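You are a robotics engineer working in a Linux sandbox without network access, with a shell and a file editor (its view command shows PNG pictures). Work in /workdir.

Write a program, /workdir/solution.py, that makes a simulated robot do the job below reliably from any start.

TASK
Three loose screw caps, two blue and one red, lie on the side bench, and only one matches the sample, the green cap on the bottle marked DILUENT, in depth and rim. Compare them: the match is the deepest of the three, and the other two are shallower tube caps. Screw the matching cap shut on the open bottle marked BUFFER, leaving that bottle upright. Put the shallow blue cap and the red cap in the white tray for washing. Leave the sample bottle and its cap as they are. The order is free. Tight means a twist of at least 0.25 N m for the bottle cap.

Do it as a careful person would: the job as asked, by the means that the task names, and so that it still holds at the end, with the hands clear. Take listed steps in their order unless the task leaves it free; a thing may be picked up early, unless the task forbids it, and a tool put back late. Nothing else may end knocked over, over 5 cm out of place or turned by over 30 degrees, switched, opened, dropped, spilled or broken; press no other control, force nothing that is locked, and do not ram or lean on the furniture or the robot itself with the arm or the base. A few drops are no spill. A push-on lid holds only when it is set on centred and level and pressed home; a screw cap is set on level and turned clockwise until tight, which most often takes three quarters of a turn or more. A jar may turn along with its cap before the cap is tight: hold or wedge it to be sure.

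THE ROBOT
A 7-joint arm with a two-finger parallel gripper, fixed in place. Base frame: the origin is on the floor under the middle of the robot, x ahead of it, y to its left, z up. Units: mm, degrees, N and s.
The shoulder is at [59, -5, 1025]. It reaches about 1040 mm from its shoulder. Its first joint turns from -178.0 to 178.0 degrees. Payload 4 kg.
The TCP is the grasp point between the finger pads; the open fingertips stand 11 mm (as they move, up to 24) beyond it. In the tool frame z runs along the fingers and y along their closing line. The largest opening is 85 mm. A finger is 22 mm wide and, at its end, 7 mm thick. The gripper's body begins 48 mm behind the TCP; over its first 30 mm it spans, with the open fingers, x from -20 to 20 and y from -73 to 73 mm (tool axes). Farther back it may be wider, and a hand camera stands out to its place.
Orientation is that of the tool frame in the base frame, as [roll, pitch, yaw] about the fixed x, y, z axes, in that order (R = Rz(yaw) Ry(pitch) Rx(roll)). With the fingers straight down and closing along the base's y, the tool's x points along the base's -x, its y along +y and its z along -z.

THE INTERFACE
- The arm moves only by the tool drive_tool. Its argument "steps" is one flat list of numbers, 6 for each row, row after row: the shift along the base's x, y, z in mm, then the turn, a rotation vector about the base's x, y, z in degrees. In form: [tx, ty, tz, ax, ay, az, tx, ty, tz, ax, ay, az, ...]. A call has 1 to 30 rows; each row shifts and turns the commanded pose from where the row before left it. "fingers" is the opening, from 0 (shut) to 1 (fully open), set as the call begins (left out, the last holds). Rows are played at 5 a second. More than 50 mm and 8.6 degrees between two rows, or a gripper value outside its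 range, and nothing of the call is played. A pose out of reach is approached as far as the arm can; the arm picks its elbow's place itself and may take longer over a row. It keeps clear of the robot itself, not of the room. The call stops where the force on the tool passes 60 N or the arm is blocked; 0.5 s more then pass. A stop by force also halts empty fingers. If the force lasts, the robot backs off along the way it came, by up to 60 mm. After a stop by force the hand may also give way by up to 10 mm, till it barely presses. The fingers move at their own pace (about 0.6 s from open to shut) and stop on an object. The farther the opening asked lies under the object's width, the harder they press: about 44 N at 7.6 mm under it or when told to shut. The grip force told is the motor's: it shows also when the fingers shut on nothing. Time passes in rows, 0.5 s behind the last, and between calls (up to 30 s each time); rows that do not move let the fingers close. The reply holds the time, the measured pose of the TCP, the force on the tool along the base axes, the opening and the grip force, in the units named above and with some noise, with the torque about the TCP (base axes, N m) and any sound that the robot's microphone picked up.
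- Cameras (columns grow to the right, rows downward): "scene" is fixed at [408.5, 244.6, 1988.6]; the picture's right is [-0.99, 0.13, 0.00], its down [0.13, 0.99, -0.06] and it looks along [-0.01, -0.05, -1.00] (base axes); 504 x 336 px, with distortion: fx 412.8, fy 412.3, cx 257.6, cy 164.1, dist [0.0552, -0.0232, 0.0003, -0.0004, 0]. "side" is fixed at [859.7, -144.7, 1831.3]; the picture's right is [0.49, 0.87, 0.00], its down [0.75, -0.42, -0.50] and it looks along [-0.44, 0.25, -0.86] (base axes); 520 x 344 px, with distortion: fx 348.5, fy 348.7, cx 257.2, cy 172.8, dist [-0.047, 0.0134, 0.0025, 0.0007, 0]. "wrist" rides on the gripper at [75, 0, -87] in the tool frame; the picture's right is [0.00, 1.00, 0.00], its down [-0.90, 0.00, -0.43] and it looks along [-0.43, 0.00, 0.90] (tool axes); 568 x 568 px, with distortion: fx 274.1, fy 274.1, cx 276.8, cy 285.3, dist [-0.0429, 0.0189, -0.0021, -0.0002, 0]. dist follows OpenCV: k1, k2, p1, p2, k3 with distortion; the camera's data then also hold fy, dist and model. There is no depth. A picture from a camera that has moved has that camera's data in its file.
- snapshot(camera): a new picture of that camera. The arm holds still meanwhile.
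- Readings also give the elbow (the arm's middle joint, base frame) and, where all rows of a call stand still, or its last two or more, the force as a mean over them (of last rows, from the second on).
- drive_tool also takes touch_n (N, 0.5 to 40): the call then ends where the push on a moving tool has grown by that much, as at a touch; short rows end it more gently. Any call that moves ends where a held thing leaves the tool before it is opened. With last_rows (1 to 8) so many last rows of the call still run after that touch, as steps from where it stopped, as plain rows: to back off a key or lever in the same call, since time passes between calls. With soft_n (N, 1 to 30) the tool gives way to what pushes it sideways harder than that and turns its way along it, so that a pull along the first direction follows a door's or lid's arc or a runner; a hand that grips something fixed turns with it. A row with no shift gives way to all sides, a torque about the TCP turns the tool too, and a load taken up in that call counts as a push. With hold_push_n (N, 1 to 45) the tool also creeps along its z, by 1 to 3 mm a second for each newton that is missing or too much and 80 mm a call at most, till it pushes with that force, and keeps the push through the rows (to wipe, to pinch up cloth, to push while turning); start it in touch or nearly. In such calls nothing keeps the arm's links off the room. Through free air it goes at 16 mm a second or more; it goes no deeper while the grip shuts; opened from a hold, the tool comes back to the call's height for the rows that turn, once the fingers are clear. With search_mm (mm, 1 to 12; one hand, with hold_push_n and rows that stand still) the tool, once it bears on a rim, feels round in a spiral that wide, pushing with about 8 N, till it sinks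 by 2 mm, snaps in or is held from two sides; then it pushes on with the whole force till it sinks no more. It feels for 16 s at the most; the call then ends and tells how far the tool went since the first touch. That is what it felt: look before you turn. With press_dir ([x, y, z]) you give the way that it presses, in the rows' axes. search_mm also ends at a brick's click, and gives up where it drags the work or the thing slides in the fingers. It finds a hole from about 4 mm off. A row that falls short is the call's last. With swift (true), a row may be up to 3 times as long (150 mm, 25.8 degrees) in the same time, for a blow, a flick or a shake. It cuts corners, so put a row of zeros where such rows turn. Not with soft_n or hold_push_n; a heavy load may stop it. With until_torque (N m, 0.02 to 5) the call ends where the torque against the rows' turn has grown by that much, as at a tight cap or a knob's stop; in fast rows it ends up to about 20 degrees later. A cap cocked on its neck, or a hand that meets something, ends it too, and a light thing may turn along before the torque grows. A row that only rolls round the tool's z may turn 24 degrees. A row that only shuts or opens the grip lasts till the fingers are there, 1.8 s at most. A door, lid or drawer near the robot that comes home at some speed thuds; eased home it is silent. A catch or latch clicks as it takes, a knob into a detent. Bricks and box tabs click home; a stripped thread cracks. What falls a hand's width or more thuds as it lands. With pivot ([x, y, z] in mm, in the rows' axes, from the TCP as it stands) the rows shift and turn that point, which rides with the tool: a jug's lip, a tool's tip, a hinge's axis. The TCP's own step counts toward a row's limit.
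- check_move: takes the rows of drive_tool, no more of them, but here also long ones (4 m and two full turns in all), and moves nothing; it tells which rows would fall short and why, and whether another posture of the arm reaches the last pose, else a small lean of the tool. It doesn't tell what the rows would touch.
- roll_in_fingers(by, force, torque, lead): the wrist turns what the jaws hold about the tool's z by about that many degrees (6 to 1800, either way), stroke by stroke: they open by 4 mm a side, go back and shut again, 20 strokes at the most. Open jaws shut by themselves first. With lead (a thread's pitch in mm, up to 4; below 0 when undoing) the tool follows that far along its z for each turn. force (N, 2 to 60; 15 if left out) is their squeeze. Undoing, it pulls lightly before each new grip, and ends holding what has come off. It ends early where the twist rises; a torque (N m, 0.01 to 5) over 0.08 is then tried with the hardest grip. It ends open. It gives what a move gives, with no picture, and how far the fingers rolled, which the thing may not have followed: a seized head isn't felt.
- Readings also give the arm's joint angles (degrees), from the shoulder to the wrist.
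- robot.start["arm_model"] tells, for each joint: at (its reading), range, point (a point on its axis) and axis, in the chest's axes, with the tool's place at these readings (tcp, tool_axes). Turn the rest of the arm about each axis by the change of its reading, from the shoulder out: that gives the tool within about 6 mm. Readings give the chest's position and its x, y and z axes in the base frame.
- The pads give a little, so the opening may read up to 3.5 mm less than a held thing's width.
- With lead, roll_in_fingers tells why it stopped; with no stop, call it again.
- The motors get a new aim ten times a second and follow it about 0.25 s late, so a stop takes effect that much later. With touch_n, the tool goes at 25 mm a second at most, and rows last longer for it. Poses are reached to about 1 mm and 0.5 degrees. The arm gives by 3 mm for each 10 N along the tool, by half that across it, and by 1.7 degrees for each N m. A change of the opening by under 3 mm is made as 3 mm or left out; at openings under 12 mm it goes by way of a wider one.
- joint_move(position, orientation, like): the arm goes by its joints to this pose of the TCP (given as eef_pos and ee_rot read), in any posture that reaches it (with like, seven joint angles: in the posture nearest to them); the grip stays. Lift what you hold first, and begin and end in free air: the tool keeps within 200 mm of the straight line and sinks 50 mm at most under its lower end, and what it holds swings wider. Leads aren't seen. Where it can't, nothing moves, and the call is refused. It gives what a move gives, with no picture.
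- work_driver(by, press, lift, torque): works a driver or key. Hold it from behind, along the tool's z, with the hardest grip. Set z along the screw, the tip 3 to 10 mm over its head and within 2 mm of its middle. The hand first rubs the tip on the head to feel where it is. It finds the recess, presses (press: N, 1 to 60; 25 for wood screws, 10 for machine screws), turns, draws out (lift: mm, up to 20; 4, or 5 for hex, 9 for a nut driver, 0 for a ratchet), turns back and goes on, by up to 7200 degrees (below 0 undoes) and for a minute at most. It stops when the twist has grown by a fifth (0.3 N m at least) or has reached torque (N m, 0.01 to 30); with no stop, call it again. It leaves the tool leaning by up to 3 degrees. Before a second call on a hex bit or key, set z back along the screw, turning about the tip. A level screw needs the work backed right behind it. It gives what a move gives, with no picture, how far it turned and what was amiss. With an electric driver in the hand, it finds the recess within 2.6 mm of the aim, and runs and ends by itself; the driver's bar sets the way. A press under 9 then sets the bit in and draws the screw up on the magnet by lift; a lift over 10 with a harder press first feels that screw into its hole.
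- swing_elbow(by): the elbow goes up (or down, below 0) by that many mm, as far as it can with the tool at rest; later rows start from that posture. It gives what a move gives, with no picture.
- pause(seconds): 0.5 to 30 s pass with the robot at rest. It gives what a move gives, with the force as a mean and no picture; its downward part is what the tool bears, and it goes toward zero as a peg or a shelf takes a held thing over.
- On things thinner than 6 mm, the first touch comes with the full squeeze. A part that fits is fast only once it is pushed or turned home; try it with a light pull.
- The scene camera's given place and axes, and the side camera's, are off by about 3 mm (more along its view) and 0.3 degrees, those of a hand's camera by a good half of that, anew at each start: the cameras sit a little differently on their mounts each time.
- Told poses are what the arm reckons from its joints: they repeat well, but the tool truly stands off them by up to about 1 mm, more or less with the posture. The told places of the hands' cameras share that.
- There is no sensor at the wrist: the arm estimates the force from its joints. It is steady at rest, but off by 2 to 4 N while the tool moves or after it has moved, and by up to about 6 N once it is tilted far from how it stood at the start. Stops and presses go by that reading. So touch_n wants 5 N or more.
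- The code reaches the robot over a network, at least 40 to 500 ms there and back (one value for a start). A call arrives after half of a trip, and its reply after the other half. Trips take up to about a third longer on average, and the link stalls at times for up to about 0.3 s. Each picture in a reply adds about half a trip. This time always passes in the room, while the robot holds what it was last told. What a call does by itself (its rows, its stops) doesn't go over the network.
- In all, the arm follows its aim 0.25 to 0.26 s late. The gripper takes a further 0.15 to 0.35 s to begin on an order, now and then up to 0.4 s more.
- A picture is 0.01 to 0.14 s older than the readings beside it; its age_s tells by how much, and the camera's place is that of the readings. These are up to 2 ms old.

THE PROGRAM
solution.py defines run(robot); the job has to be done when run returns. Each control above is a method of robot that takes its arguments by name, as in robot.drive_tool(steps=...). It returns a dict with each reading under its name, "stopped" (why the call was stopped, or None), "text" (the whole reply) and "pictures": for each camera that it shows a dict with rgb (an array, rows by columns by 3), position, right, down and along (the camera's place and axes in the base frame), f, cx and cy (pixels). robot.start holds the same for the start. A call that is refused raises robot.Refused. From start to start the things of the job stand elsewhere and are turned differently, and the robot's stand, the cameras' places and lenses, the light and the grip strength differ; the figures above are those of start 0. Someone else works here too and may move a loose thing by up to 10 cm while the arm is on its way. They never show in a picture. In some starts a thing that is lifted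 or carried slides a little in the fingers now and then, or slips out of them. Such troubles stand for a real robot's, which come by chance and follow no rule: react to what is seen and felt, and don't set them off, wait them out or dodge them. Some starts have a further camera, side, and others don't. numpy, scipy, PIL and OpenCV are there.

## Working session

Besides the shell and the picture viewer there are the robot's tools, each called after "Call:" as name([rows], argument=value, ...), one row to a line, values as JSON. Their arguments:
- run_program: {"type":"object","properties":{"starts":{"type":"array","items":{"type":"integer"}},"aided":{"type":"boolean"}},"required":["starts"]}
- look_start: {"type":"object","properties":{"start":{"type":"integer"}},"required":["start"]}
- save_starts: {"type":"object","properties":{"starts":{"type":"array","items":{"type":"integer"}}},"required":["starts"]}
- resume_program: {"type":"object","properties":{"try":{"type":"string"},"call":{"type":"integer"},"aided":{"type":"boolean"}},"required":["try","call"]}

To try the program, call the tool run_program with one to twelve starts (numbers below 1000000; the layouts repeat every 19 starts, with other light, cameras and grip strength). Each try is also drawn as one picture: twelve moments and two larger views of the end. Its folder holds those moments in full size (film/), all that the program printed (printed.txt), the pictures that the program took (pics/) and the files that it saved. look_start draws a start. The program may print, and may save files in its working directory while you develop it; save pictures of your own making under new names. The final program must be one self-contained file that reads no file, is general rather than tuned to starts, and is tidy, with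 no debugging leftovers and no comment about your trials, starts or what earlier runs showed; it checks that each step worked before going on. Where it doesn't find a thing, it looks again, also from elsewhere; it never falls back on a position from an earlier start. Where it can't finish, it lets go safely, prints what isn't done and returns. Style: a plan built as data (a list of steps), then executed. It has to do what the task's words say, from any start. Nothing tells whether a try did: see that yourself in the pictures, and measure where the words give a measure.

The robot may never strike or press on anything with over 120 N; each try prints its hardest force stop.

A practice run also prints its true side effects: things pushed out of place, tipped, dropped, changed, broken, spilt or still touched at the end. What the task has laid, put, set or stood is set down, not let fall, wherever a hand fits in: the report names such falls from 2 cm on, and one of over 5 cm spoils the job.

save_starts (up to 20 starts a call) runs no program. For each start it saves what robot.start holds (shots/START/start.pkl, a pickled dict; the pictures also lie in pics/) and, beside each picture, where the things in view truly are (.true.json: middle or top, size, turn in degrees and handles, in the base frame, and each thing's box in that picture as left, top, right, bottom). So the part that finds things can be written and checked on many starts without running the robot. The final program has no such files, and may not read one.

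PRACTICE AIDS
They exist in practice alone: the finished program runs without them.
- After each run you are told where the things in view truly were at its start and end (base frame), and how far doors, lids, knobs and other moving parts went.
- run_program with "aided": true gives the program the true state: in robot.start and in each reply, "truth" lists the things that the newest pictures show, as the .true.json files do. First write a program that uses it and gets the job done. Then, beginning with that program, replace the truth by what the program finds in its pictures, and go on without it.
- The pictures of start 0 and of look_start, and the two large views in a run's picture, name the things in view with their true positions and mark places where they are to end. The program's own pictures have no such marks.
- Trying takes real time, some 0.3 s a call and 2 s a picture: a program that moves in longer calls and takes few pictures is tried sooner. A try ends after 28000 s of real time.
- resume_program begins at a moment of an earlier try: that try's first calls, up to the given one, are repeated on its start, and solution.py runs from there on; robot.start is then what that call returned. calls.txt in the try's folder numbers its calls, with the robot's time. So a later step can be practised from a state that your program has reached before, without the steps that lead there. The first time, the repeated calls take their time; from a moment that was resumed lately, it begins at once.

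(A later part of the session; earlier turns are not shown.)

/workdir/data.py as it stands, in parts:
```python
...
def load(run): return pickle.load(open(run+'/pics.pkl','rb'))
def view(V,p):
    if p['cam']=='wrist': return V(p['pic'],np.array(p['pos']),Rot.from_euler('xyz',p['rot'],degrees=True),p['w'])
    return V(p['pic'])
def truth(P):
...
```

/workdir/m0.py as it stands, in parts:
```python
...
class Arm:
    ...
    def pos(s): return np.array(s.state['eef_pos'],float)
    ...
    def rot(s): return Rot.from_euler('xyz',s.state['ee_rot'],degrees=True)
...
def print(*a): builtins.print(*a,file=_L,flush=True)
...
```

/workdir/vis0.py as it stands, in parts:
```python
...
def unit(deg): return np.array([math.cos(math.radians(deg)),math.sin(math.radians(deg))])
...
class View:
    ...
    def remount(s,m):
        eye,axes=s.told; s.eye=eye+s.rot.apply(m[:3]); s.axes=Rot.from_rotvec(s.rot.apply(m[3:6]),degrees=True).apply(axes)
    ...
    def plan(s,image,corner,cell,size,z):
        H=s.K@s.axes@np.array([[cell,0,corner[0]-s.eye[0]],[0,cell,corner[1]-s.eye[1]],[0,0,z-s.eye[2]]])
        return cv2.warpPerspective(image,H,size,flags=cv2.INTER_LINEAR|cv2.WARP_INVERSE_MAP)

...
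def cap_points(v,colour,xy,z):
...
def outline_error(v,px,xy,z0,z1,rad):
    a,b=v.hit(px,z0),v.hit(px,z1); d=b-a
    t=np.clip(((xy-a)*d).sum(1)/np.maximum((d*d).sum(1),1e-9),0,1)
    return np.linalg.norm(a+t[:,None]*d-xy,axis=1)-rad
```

View /workdir/v/a.png

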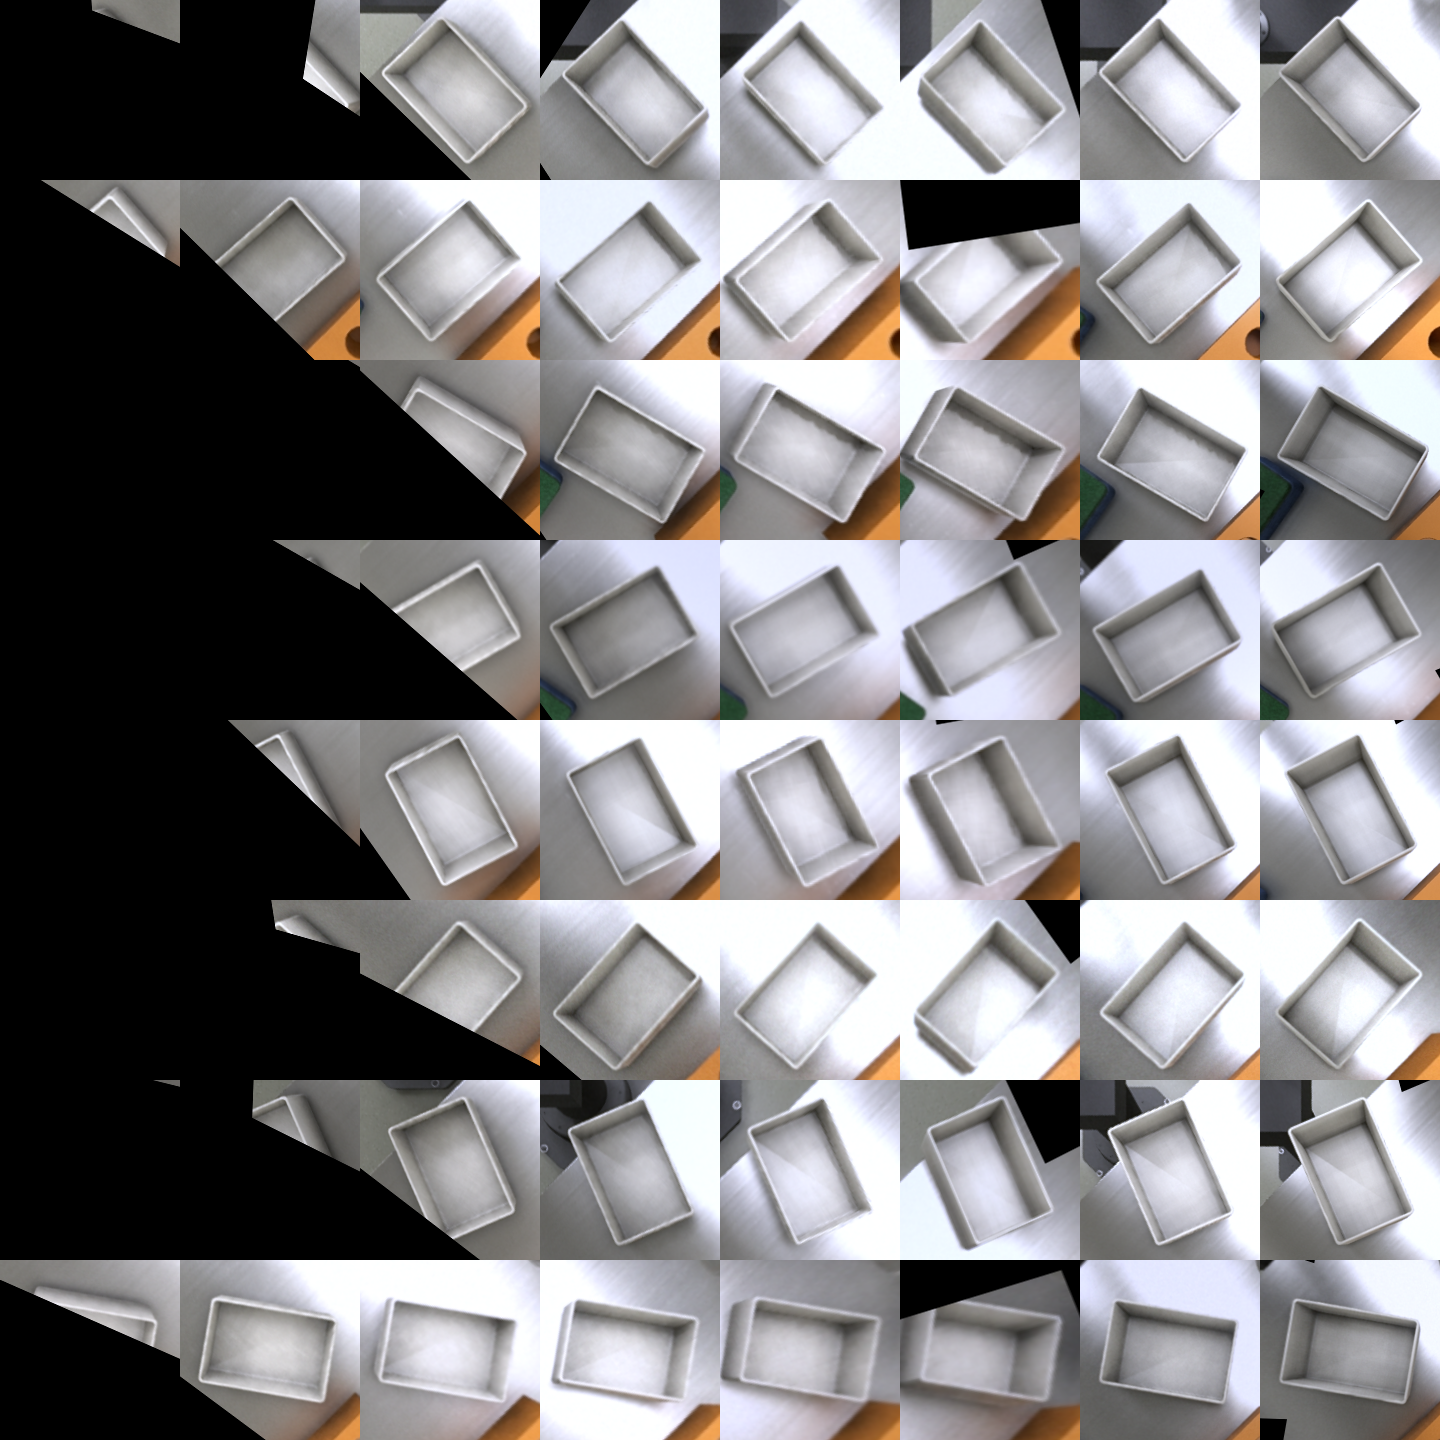

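```bash
cd /workdir; cat >> vis0.py <<'E'

def find_tray(views,z,middle,half,cell,angles,L=120.,W=78.):
    n=int(2*half/cell); corner=np.asarray(middle)[:2]-half
    g=np.zeros((n,n,2),np.float32); count=np.zeros((n,n),np.float32)
    for v in views:
        seen=cv2.erode(v.plan(v.valid.astype(np.uint8),corner,cell,(n,n),z),np.ones((7,7),np.uint8),borderValue=0)
        f=cv2.GaussianBlur(np.log(v.plan(v.grey,corner,cell,(n,n),z)+20),(0,0),1/cell)
        d=np.dstack([cv2.Sobel(f,-1,1,0),cv2.Sobel(f,-1,0,1)])/(8*cell)
        g+=seen[...,None]*d/(np.linalg.norm(d,axis=2,keepdims=True)+.025); count+=seen
    g/=np.maximum(count,1)[...,None]; best=[]
    for a in angles:
        M=cv2.getRotationMatrix2D((n/2,n/2),float(a),1); r=cv2.warpAffine(g,M,(n,n))
        u=unit(a); along=(r@u).astype(np.float32); across=(r@[-u[1],u[0]]).astype(np.float32)
        ends=cv2.blur(along-.5*abs(across),(1,int((W-10)/cell)|1)); sides=cv2.blur(across-.5*abs(along),(int((L-10)/cell)|1,1))
        ends2=cv2.blur(-along-.5*abs(across),(1,int((W-10)/cell)|1)); sides2=cv2.blur(-across-.5*abs(along),(int((L-10)/cell)|1,1))
        sh=lambda im,dx,dy:cv2.warpAffine(im,np.float32([[1,0,-dx/cell],[0,1,-dy/cell]]),(n,n))
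        four=np.sort([sh(ends,L/2,0),sh(ends2,-L/2,0),sh(sides,0,W/2),sh(sides2,0,-W/2)],axis=0)
        sc=(four.mean(0)+four[1])/2
        _,top,_,at=cv2.minMaxLoc(sc); p=cv2.invertAffineTransform(M)@[*at,1]
        best.append((top,corner+cell*p,a))
    return sorted(best,key=lambda t:-t[0])
E
cat > t6.py <<'E'
from vis0 import *; from data import *; import time,sys,re
np.set_printoptions(suppress=True,precision=1,linewidth=200)
for run in RUNS:
    P=load(run); T=truth(P); t=[t for t in T if t['name']=='reagent reservoir'][0]; c=np.array(t['centre'][:2])
    V=[view(View,p) for p in P if p['tag']=='survey']; mid=np.mean([v.pos[:2] for v in V[3:7]],0); t0=time.time()
    B=find_tray(V,942,mid,520,2,range(0,180,4)); b=B[0]; o=[x for x in B if np.linalg.norm(x[1]-c)>40][0]
    s=f'{run[-7:]} {b[0]:.2f} {b[1]-c} {(b[2]-t["yaw"]+90)%180-90} other {o[0]:.2f} {time.time()-t0:.1f}s'
    for p in [p for p in P if p['tag']=='tray']:
        v=view(View,p); B=find_tray([v],942,c+[30,20],200,2,range(0,180,4)); b=B[0]; o=[x for x in B if np.linalg.norm(x[1]-c)>30][0]
        f=find_tray([v],942,b[1],90,.7,b[2]+np.arange(-4,4.1,1))[0]
        s+=f' | {b[0]:.2f} o {o[0]:.2f} fine {f[0]:.2f} {f[1]-c} {(f[2]-t["yaw"]+90)%180-90}'
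    print(s)
    if run==RUNS[0] or run==RUNS[4]:
        for L,W in ((116,74),(118,76),(120,78),(122,80),(124,82)): print(L,W,round(find_tray([v],942,b[1],90,.7,b[2]+np.arange(-4,4.1,1),L,W)[0][0],2),end='; ')
        print()
E
python t6.py
```

```text
start17 0.38 [3.3 0.2] 2.0 other 0.28 1.3s | 0.34 o 0.34 fine 0.32 [-97.9 151.1] 89.0 | 0.41 o 0.32 fine 0.68 [ 1.1 -2.2] 0.0
116 74 0.68; 118 76 0.68; 120 78 0.68; 122 80 0.49; 124 82 0.48; 
_start3 0.35 [-0.7 -2.2] 1.0 other 0.27 1.2s | 0.53 o 0.35 fine 0.66 [-0.1  1.3] 0.0 | 0.53 o 0.37 fine 0.74 [-1.4 -0.3] 0.0
_start6 0.45 [-1.4  1.8] 2.0 other 0.34 1.2s | 0.50 o 0.40 fine 0.62 [3.2 4.4] 0.0 | 0.51 o 0.22 fine 0.67 [ 5.1 -0. ] 0.0
start19 0.44 [-4.7 -2. ] -2.0 other 0.29 1.3s | 0.57 o 0.36 fine 0.64 [0.6 2.6] 0.0 | 0.59 o 0.23 fine 0.65 [-5.1 -1.2] 0.0
start20 0.44 [ 2.7 -1.1] 2.0 other 0.39 1.1s | 0.51 o 0.33 fine 0.63 [ 0.5 -1.6] 0.0 | 0.55 o 0.32 fine 0.59 [ 2.6 -3.5] 0.0
116 74 0.57; 118 76 0.57; 120 78 0.59; 122 80 0.66; 124 82 0.67; 
start21 0.45 [-2.8  3.6] 0.0 other 0.34 1.3s | 0.58 o 0.31 fine 0.64 [4.5 2. ] 0.0 | 0.58 o 0.14 fine 0.61 [-3.1  2.3] 0.0
start23 0.43 [0.5 0.2] 1.0 other 0.28 1.3s | 0.53 o 0.31 fine 0.72 [0.4 1.4] -1.0 | 0.53 o 0.18 fine 0.69 [0.7 0.5] -1.0
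start24 0.45 [-1.8 -0.8] 2.0 other 0.34 1.3s | 0.56 o 0.17 fine 0.63 [-0.8  1.2] 0.0 | 0.54 o 0.20 fine 0.64 [ 0.3 -1.4] -1.0
start26 0.43 [-2.3 -1.3] 0.0 other 0.28 1.2s | 0.55 o 0.26 fine 0.70 [-1.8  3.5] 0.0 | 0.50 o 0.17 fine 0.71 [-4.4  1.3] 0.0
start27 0.40 [-2.3  1. ] -1.0 other 0.29 1.2s | 0.58 o 0.38 fine 0.64 [3.7 0.6] 0.0 | 0.56 o 0.20 fine 0.60 [-2.9  0.9] 0.0
start28 0.43 [-162.5  171.5] -88.0 other 0.43 1.2s | 0.42 o 0.31 fine 0.69 [ 1.  -0.9] 0.0 | 0.58 o 0.21 fine 0.69 [ 2.  -2.6] 0.0
```

```bash
cd /workdir; cat >> vis0.py <<'E'

def relief(views,middle,half,floor,cell=3.):
    n=int(2*half/cell); corner=np.asarray(middle)[:2]-half; heights=floor+np.arange(-10,270,5.)
    src=[]
    for v in views:
        f=np.log(v.grey+20); m=v.valid.astype(np.float32)
        blur=lambda im,s:cv2.GaussianBlur(im*m,(0,0),s)/(cv2.GaussianBlur(m,(0,0),s)+1e-6)
        d=blur(f,1.0)-blur(f,3.); d=d/np.sqrt(blur(d*d,4)+.012**2)
        m=cv2.erode(m,np.ones((7,7),np.uint8)); src.append(np.dstack([d*m,m]).astype(np.float32))
    score=np.zeros((len(heights),n,n),np.float32)
    for i,z in enumerate(heights):
        S=np.zeros((n,n,2),np.float32); Q=np.zeros((n,n),np.float32)
        for v,im in zip(views,src):
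            if v.eye[2]<z+70: continue
            w=v.plan(im,corner,cell,(n,n),z); S+=w; Q+=w[...,0]**2
        c=S[...,1]
        score[i]=cv2.blur((S[...,0]**2-Q)/(c*(c-1)+3)*(c>2.5),(5,5))
    top=score.max(0); z=heights[score.argmax(0)]
    return corner,cell,top,z
E
cat > calib.py <<'E'
from vis0 import *; from data import *
M={}
for run in RUNS:
    P=load(run); T=truth(P); V=[view(View,p) for p in P if p['tag'][:4] in('surv','cap_')]
    caps=[t for t in T if t['name'] in('bottle cap','tall tube cap') and t['centre'][2]<950]
    caps.sort(key=lambda t:(t['name'],t['centre'][1])); col=['blue','blue','red']
    x=np.concatenate([np.zeros(6)]+[[*t['centre'][:2],914,18] for t in caps])
    for it in range(2):
        for v in V: v.remount(x)
        C=[[cap_points(v,col[i],x[6+4*i:8+4*i],x[8+4*i]-2) for v in V] for i in range(3)]
        def res(x):
            out=[x[:6]/[2,2,2,.2,.2,.2]*[.7,.7,3,.7,.7,.7]]
            for j,v in enumerate(V):
                v.remount(x)
                for i in range(3):
                    c=x[6+4*i:10+4*i]
                    if len(C[i][j])>=25: out.append(outline_error(v,C[i][j],c[:2],c[2]-(6,2,2)[i],c[2],c[3])*250/np.linalg.norm(v.eye-c[:3]))
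            return np.concatenate(out)
        r=least_squares(res,x,loss='soft_l1',f_scale=.4); x=r.x
    M[run]=x; print(run,x[:6].round(2),x[8::4].round(1))
pickle.dump(M,open('calib.pkl','wb'))
E
python calib.py; cat > t7.py <<'E'
from vis0 import *; from data import *; import time,sys
M=pickle.load(open('calib.pkl','rb')); ims=[]
for run in [RUNS[i] for i in (0,1,2,4,7,10)]:
    P=load(run); T=truth(P); V=[view(View,p) for p in P if p['tag'][:4] in('surv','cap_')]
    for v in V: v.remount(M[run])
    mid=np.mean([v.pos[:2] for v in V[3:7]],0)+[30,50]; t0=time.time(); fl=M[run][12]-12
    corner,cell,top,z=relief(V,mid,450,fl); print(time.time()-t0)
    im=cv2.applyColorMap(np.clip((z-fl)*255/200,0,255).astype(np.uint8),cv2.COLORMAP_TURBO); im[top<float(sys.argv[1])]=255; im[(top>=float(sys.argv[1]))&(z<fl+8)]=200
    im=cv2.resize(im,None,fx=2,fy=2,interpolation=cv2.INTER_NEAREST)
    for t in T:
        p=((np.array(t['centre'][:2])-corner)/cell*2).astype(int); cv2.putText(im,t['name'][:4],tuple(p),0,.35,(0,0,0),1)
    ims.append(im)
cv2.imwrite('v/a.png',np.vstack([np.hstack(ims[:3]),np.hstack(ims[3:])]))
E
python t7.py .25
```

```text
runs/019_start17 [ 1.97  0.05 -0.12  0.27 -0.02  0.03] [915.3 909.8 909.5]
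runs/019_start3 [ 0.03  2.44 -0.21  0.18  0.13  0.19] [914.4 908.7 908.8]
runs/019_start6 [-1.7   0.14  1.2   0.14 -0.21 -0.1 ] [918.9 913.7 913.5]
runs/020_start19 [-2.7   1.75  0.3  -0.12 -0.09  0.03] [918.7 913.3 912.9]
runs/020_start20 [ 0.85 -1.45  0.3  -0.22  0.04  0.21] [919.6 914.8 914.3]
runs/020_start21 [-3.55 -0.74  1.83 -0.04 -0.26 -0.07] [918.8 913.2 913. ]
runs/020_start23 [ 0.15  0.11  0.03 -0.03 -0.02 -0.08] [916.4 911.1 911.1]
runs/020_start24 [-0.89  1.28  0.11 -0.01  0.02  0.09] [919.2 913.9 913.4]
runs/020_start26 [-2.22  3.89 -0.11  0.08  0.07 -0.08] [916.6 911.4 911.4]
runs/020_start27 [-1.95 -1.58  0.12 -0.17 -0.12 -0.14] [919.9 914.7 914.1]
runs/020_start28 [ 0.72 -1.57  0.13  0.01 -0.07  0.08] [916.8 911.3 911.3]
1.8354783058166504
1.9070444107055664
1.8033204078674316
1.864427089691162
1.7797155380249023
1.8892979621887207
```

View /workdir/v/a.png

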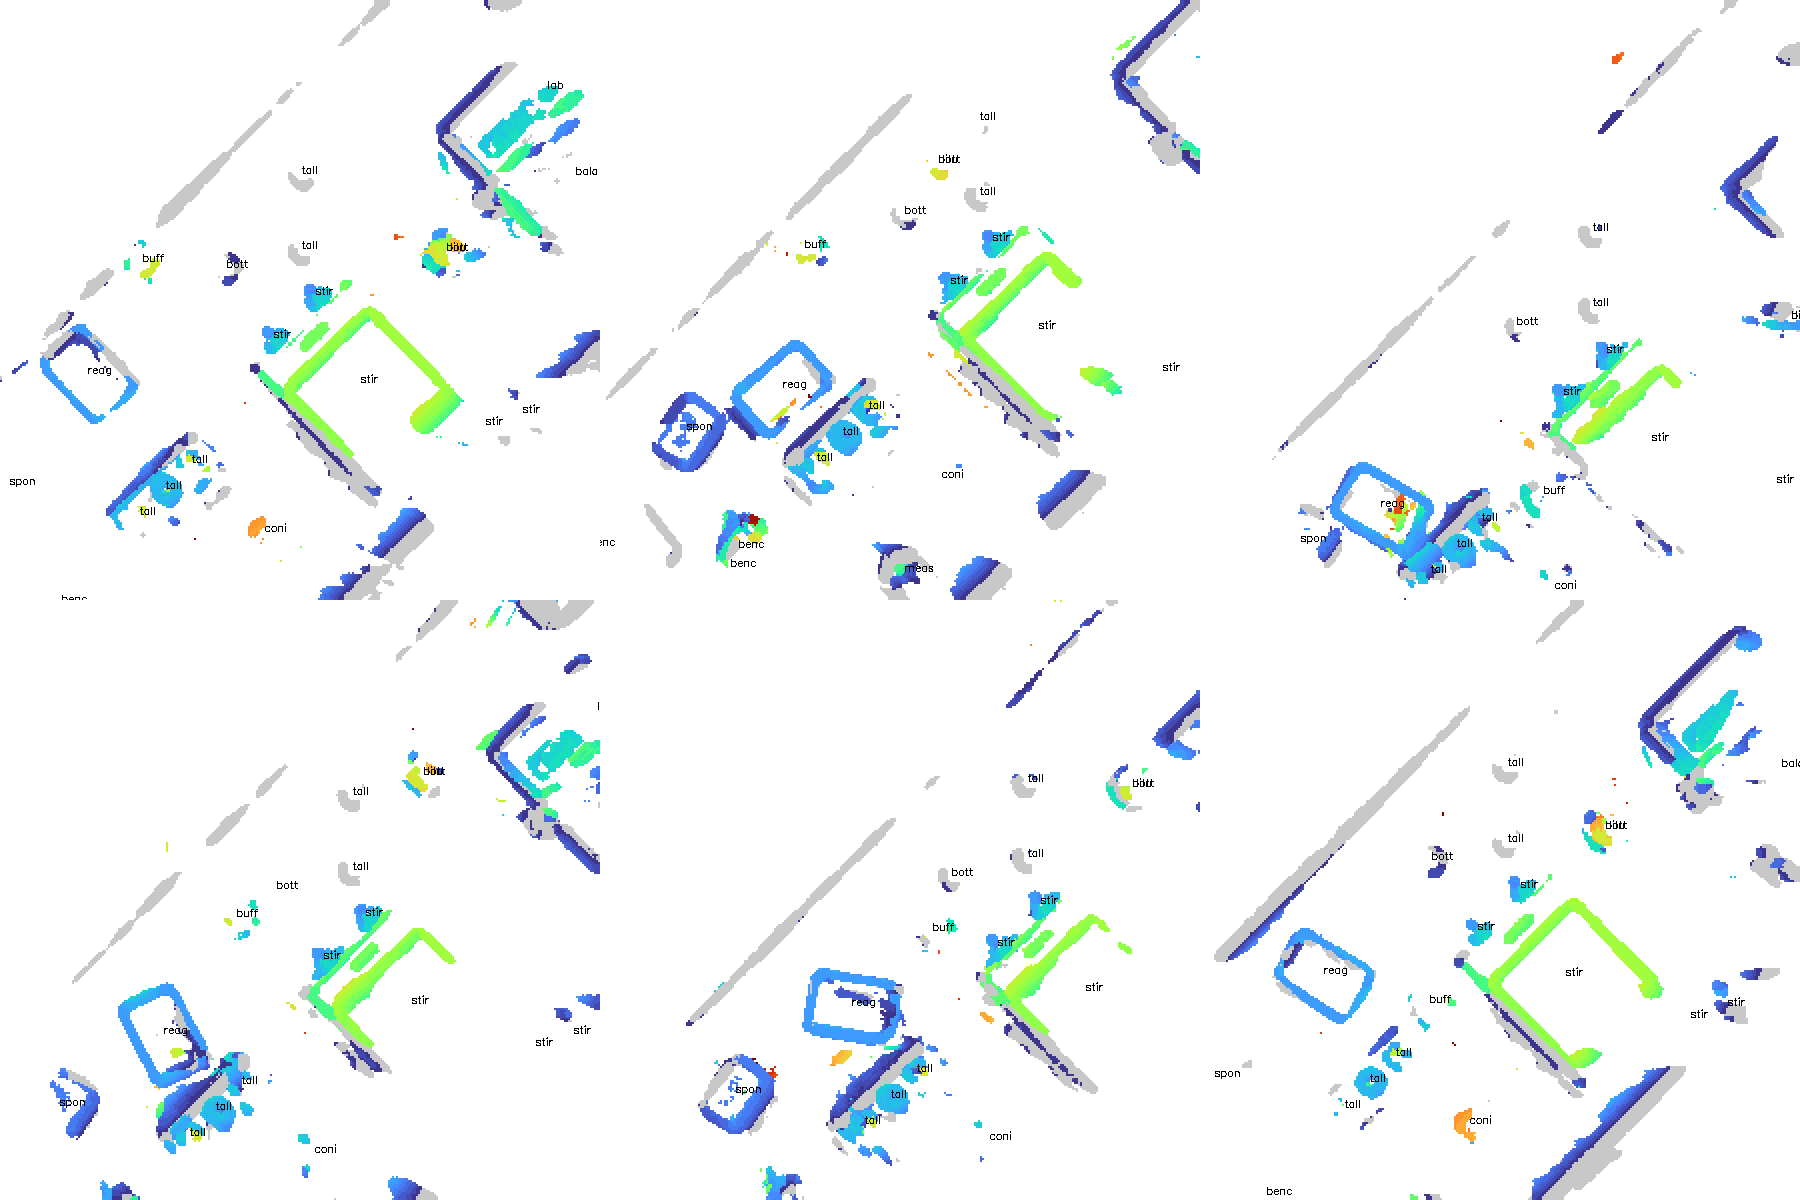

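```bash
cd /workdir; for k in 2 5 9 11; do echo == $k; python - $k <<'E'
import re,sys
L=open(f'runs/016_start{sys.argv[1]}/log.txt').read().split('\n'); o=[]
for l in L:
    m=re.match(r'(set|run|touch|pressed|tw|rest|open) t \S+ \[(.*?)\] \[.*?\] F \[(.*?)\] M \[(.*?)\] w (\S+)',l)
    if m: o.append(f"{m[1]} z{m[2].split(',')[2]} F{m[3].split(',')[2]} M{m[4].split(',')[2]}")
    if l.strip().startswith('rel'): o.append(l.strip()[:16])
print(' | '.join(o))
E
done
cat > t8.py <<'E'
from vis0 import *; from data import *
np.set_printoptions(suppress=True,precision=2,linewidth=200); ims=[]
for k in (2,4,5,6,7,9,11,14):
    P=load(f'runs/016_start{k}'); i0=[i for i,p in enumerate(P) if p['tag']=='pre_cap'][0]; s=''; row=[]
    for p in P[i0+1:i0+7]:
        v=view(View,p); T=truth([p]); t=min((t for t in T if t['name']=='bottle cap'),key=lambda t:np.linalg.norm(t['centre']-v.pos))
        true=v.rot.inv().apply(t['centre']-v.pos)
        c=v.pos+v.rot.apply([0,0,18.5]); x=c.copy()
        for it in range(2):
            px=cap_points(v,'blue',x[:2],x[2])
            r=least_squares(lambda x:outline_error(v,px,x[:2],x[2]-8,x[2]+8,17.2),x,loss='soft_l1',f_scale=.3) if len(px)>5 else None
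            if r: x=r.x
        s+=f' | {len(px)} {(v.rot.inv().apply(x-v.pos)-true)[[0,2]]}'
        im=cv2.resize(v.rgb[270:390,217:337],None,fx=2.5,fy=2.5,interpolation=cv2.INTER_CUBIC).clip(0,255).astype(np.uint8)
        for q in px: cv2.circle(im,tuple(((q-[217,270]+.5)*2.5).astype(int)),1,(255,255,0),-1)
        row.append(im)
    print(k,s); ims.append(np.hstack(row))
cv2.imwrite('v/a.png',np.vstack([ims[i] for i in (0,2,5,6)])[...,::-1])
E
python t8.py
```

```text
== 2
set z 1050.1 F 1.2 M -0.02 | rel 140.0 -108.0 | run z 1047.2 F 12.7 M 0.16 | rel 251.0 -136.0 | touch z 1060.6 F 1.8 M 0.03 | pressed z 1060.0 F 52.4 M 0.01 | tw z 1059.8 F 50.7 M 0.26 | tw z 1059.7 F 50.3 M 0.26 | tw z 1059.7 F 50.0 M 0.46 | tw z 1059.3 F 46.7 M 0.41 | tw z 1059.3 F 46.3 M 0.43 | tw z 1059.3 F 46.4 M 0.29 | rest z 1059.3 F 46.3 M 0.02 | rel 240.0 -174.0 | open z 1084.3 F 0.3 M 0.07
== 5
set z 1050.5 F 0.7 M 0.13 | rel 145.0 19.0 [ | run z 1047.4 F 8.9 M 0.17 | rel 259.0 -12.0  | touch z 1060.7 F 1.4 M 0.1 | pressed z 1060.1 F 50.2 M 0.04 | tw z 1060.0 F 50.7 M 0.27 | tw z 1059.8 F 49.6 M 0.33 | tw z 1060.0 F 49.4 M 0.43 | tw z 1060.1 F 49.2 M 0.34 | tw z 1059.8 F 49.2 M 0.31 | tw z 1060.0 F 49.0 M 0.34 | rest z 1060.0 F 49.0 M 0.06 | rel 243.0 -50.0  | open z 1085.0 F -0.2 M 0.02
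== 9
set z 1042.4 F 1.4 M 0.02 | rel 39.0 4.0 [44 | run z 1039.4 F 10.6 M 0.33 | rel 152.0 -25.0  | touch z 1061.0 F 0.8 M 0.03 | pressed z 1059.1 F 51.9 M 0.02 | tw z 1040.8 F 18.0 M 0.14 | tw z 1032.8 F 6.7 M 0.31 | tw z 1032.8 F 8.9 M 0.3 | tw z 1032.7 F 6.8 M 0.14 | tw z 1032.7 F 7.4 M 0.05 | tw z 1033.0 F 5.9 M 0.18 | rest z 1032.8 F 5.5 M 0.17 | rel 145.0 -71.0  | open z 1084.9 F -2.2 M 0.04
== 11
set z 1050.0 F 1.2 M 0.19 | rel 115.0 -56.0  | run z 1047.2 F 13.1 M 0.17 | rel 225.0 -83.0  | touch z 1060.5 F 1.8 M 0.05 | pressed z 1058.6 F 50.3 M 0.02 | tw z 1059.5 F 52.4 M 0.09 | tw z 1059.2 F 50.1 M 0.27 | tw z 1059.2 F 51.4 M 0.33 | tw z 1059.4 F 50.3 M 0.28 | tw z 1058.3 F 48.3 M 0.02 | tw z 1055.9 F 47.7 M 0.07 | rest z 1058.0 F 47.1 M -0.16 | rel 214.0 -124.0 | open z 1084.6 F -0.4 M 0.01
2  | 15 [-7.7   9.96] | 16 [-0.46  1.89] | 14 [0.19 2.24] | 15 [ 2.2  -0.05] | 16 [2.05 0.84] | 16 [ 6.83 -4.39]
4  | 16 [-13.34  16.56] | 14 [-4.44  2.73] | 14 [  8.23 -10.83] | 14 [ 12.39 -15.84] | 15 [  8.96 -11.95] | 13 [ 2.7  -5.77]
5  | 15 [0.04 0.09] | 15 [ 0.07 -0.18] | 14 [ 3.75 -5.59] | 15 [ 0.75 -1.16] | 14 [ 0.22 -1.18] | 15 [ 6.35 -7.76]
6  | 16 [-1.84  2.38] | 15 [ 2.55 -2.37] | 15 [ 1.25 -1.96] | 15 [ 1.29 -2.05] | 15 [ 1.8  -1.77] | 15 [ 1.4  -1.89]
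7  | 13 [-5.17  7.83] | 15 [-1.19  2.59] | 15 [-1.88  4.13] | 17 [-1.9   4.08] | 16 [-2.04  3.93] | 17 [-1.99  4.54]
9  | 12 [-8.22  9.17] | 13 [0.22 0.  ] | 13 [-1.77  0.24] | 12 [-2.51  0.95] | 13 [-1.87  1.06] | 13 [ 6.51 -7.24]
11  | 14 [-10.5   12.29] | 15 [-1.12  1.81] | 16 [-0.57  2.55] | 16 [ 5.77 -3.84] | 15 [ 5.38 -3.16] | 15 [ 7.59 -6.23]
14  | 0 [  59.22 -115.2 ] | 15 [0.81 0.84] | 15 [-1.    2.18] | 15 [-0.75  1.16] | 15 [-0.93  1.77] | 15 [-0.35  1.31]
```

View /workdir/v/a.png

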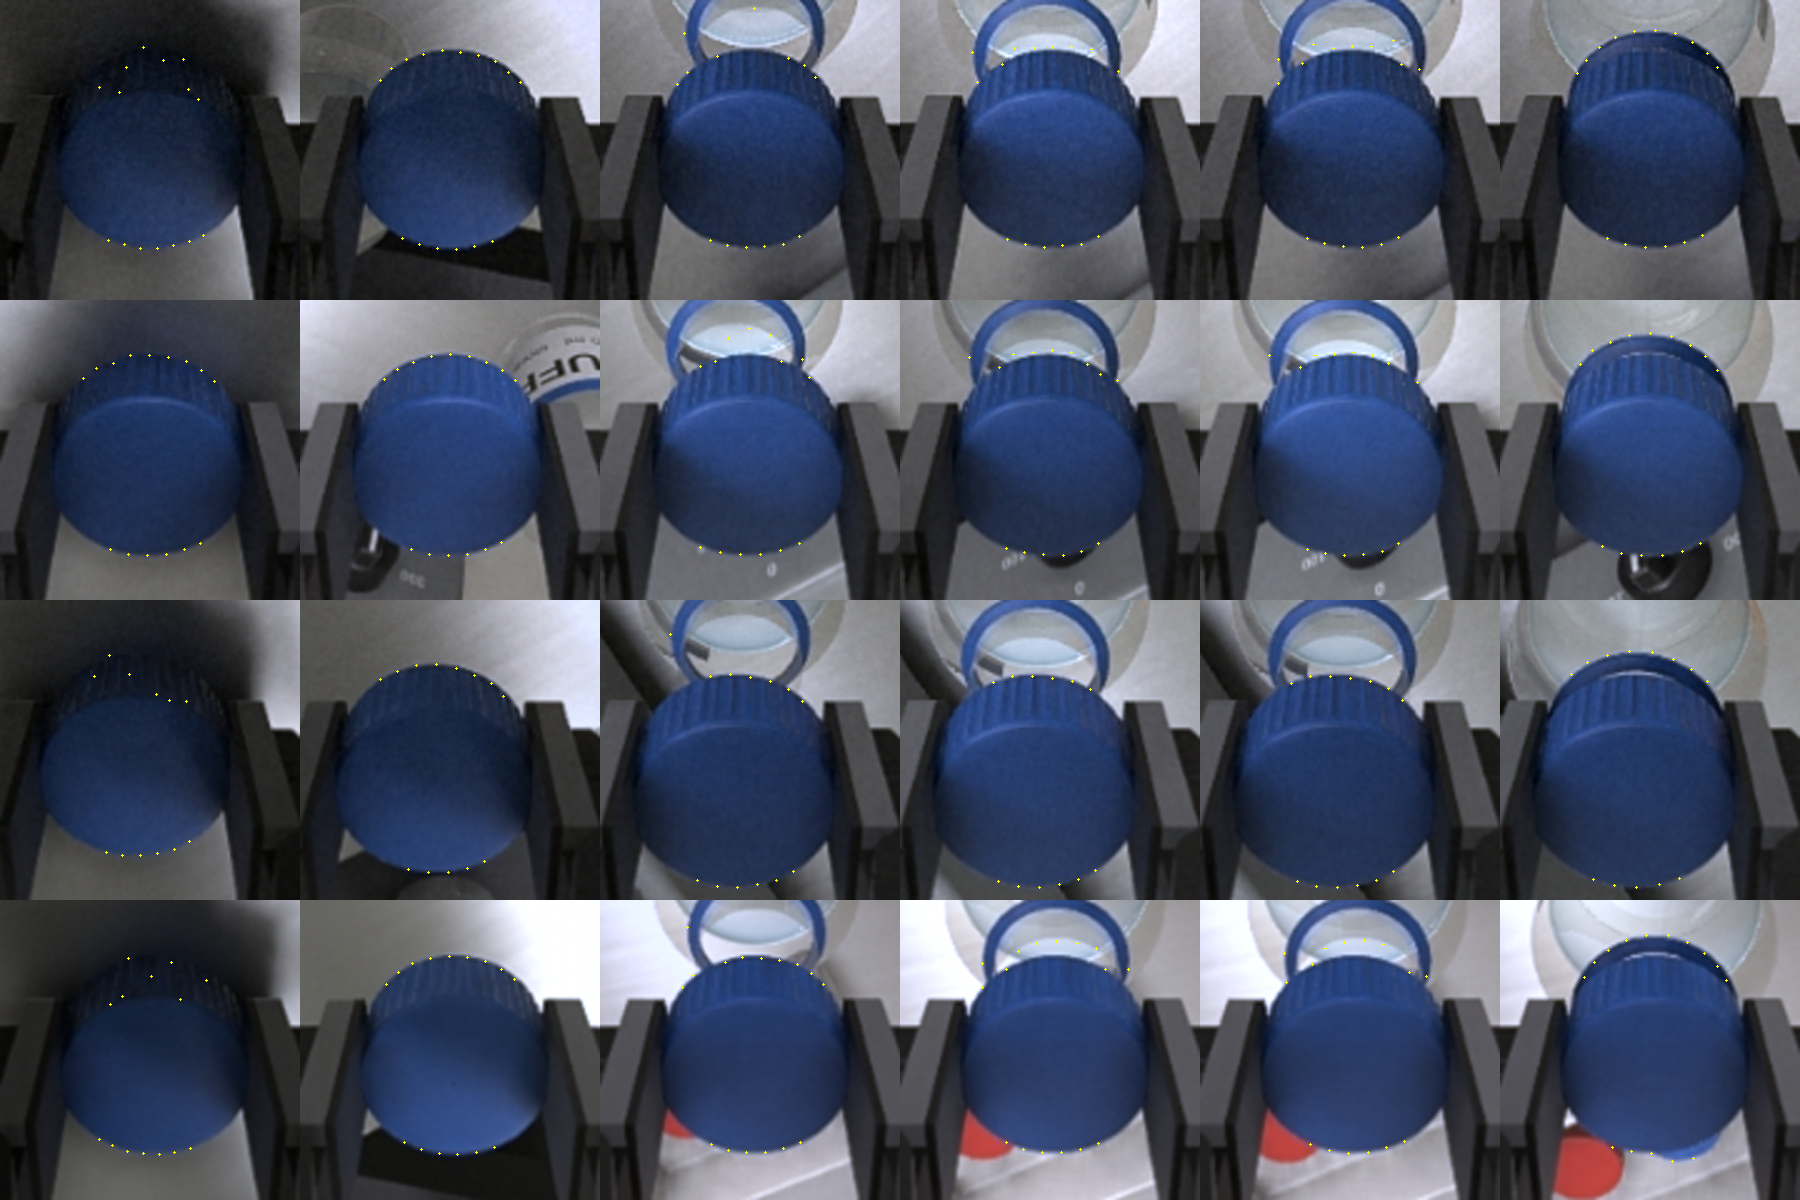

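```bash
cd /workdir; for k in 9 11; do grep -E "^(touch|pressed|tw|rest)" runs/016_start$k/log.txt | cut -c1-150; done; tail -22 runs/016_start9/calls.txt | tr '\n' ';'; python - <<'E'
import pickle,cv2,numpy as np
ims=[]
for k in (9,11,5):
    P=pickle.load(open(f'/workdir/runs/016_start{k}/pics.pkl','rb'))
    for t in ('tips','tight'): ims.append([p for p in P if p['tag']==t][0]['pic']['rgb'][260:500,177:377])
cv2.imwrite('/workdir/v/a.png',np.clip(cv2.resize(np.hstack(ims)[...,::-1],None,fx=1.5,fy=1.5,interpolation=cv2.INTER_CUBIC)*1.6,0,255).astype(np.uint8))
E
```

```text
touch t 188.5 [443.2, 291.0, 1061.0] [179.9, 0.0, 70.0] F [-1.6, 0.6, 0.8] M [-0.05, -0.27, 0.03] w 22.1 0.0 j7 21.0 stopped in row 14: the force on t
pressed t 196.1 [443.2, 292.7, 1059.1] [179.9, 0.0, 70.1] F [-4.8, -2.2, 51.9] M [-0.49, 0.15, 0.02] w 26.5 11.4 j7 20.9 None
tw t 198.2 [443.5, 292.6, 1040.8] [-179.1, 0.3, 61.0] F [-0.1, 1.1, 18.0] M [0.15, 0.03, 0.14] w 68.9 9.3 j7 12.9 None
tw t 199.7 [444.3, 292.0, 1032.8] [-179.1, 0.8, 52.3] F [-2.0, -1.2, 6.7] M [0.24, -0.36, 0.31] w 78.3 3.9 j7 5.0 None
tw t 201.3 [443.9, 291.4, 1032.8] [-178.7, 0.6, 43.1] F [-2.9, 2.3, 8.9] M [-0.27, -0.35, 0.3] w 78.3 3.6 j7 -2.9 None
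tw t 202.8 [444.4, 291.4, 1032.7] [-179.0, 0.7, 34.3] F [-1.3, 2.1, 6.8] M [-0.39, -0.22, 0.14] w 78.3 3.9 j7 -10.9 None
tw t 204.2 [444.2, 292.2, 1032.7] [-178.7, 0.8, 25.4] F [-2.3, -0.5, 7.4] M [0.02, -0.23, 0.05] w 78.3 4.0 j7 -18.8 None
tw t 205.8 [443.9, 291.5, 1033.0] [-178.8, 0.6, 16.2] F [-2.8, 0.0, 5.9] M [-0.15, -0.2, 0.18] w 77.9 4.0 j7 -27.1 None
rest t 210.6 [444.0, 291.6, 1032.8] [-178.7, 0.7, 16.1] F [-2.3, -0.8, 5.5] M [-0.06, -0.15, 0.17] w 77.9 4.0 j7 -27.0 None
touch t 156.8 [305.0, 296.5, 1060.5] [-179.7, -0.2, 83.2] F [1.7, 1.7, 1.8] M [-0.22, 0.24, 0.05] w 22.4 0.1 j7 23.4 stopped in row 15: the force on t
pressed t 164.0 [305.5, 298.0, 1058.6] [-179.9, -0.1, 83.0] F [-3.1, -5.2, 50.3] M [-0.26, 0.28, 0.02] w 28.8 11.7 j7 22.6 None
tw t 165.2 [305.8, 298.6, 1059.5] [-179.5, -0.1, 74.6] F [-3.8, -6.2, 52.4] M [-0.32, 0.25, 0.09] w 21.1 6.1 j7 15.0 None
tw t 166.4 [305.5, 299.2, 1059.2] [-179.2, -0.4, 65.9] F [-3.5, -2.7, 50.1] M [-0.32, 0.3, 0.27] w 21.1 6.2 j7 7.3 None
tw t 167.7 [305.1, 300.3, 1059.2] [-179.3, -0.6, 56.9] F [-3.9, -2.0, 51.4] M [-0.23, 0.19, 0.33] w 21.1 6.2 j7 -1.4 None
tw t 168.9 [305.7, 301.2, 1059.4] [-179.1, -0.8, 47.9] F [-1.7, -2.5, 50.3] M [0.04, 0.42, 0.28] w 21.1 6.6 j7 -9.6 None
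tw t 171.2 [306.1, 301.8, 1058.3] [-178.9, -0.8, 38.4] F [-1.8, -0.9, 48.3] M [0.17, 0.24, 0.02] w 28.4 11.0 j7 -18.6 None
tw t 173.0 [306.4, 301.6, 1055.9] [-178.7, -0.9, 29.5] F [-1.6, 0.0, 47.7] M [0.14, 0.15, 0.07] w 38.1 18.6 j7 -27.0 None
rest t 177.6 [306.7, 301.0, 1058.0] [-178.3, -0.8, 29.2] F [-1.0, -0.8, 47.1] M [0.1, 0.29, -0.16] w 28.8 11.0 j7 -26.7 None
101 183.3 s drive_tool;102 184.3 s drive_tool;103 184.7 s snapshot;104 188.5 s drive_tool;105 190.0 s drive_tool;106 191.9 s drive_tool;107 194.0 s drive_tool;108 196.1 s drive_tool;109 198.2 s drive_tool;110 199.7 s drive_tool;111 201.3 s drive_tool;112 202.8 s drive_tool;113 204.2 s drive_tool;114 205.8 s drive_tool;115 210.6 s pause;116 211.1 s snapshot;117 212.9 s drive_tool;118 214.2 s drive_tool;119 215.3 s drive_tool;120 217.2 s drive_tool;121 218.7 s drive_tool;122 219.1 s snapshot;
```

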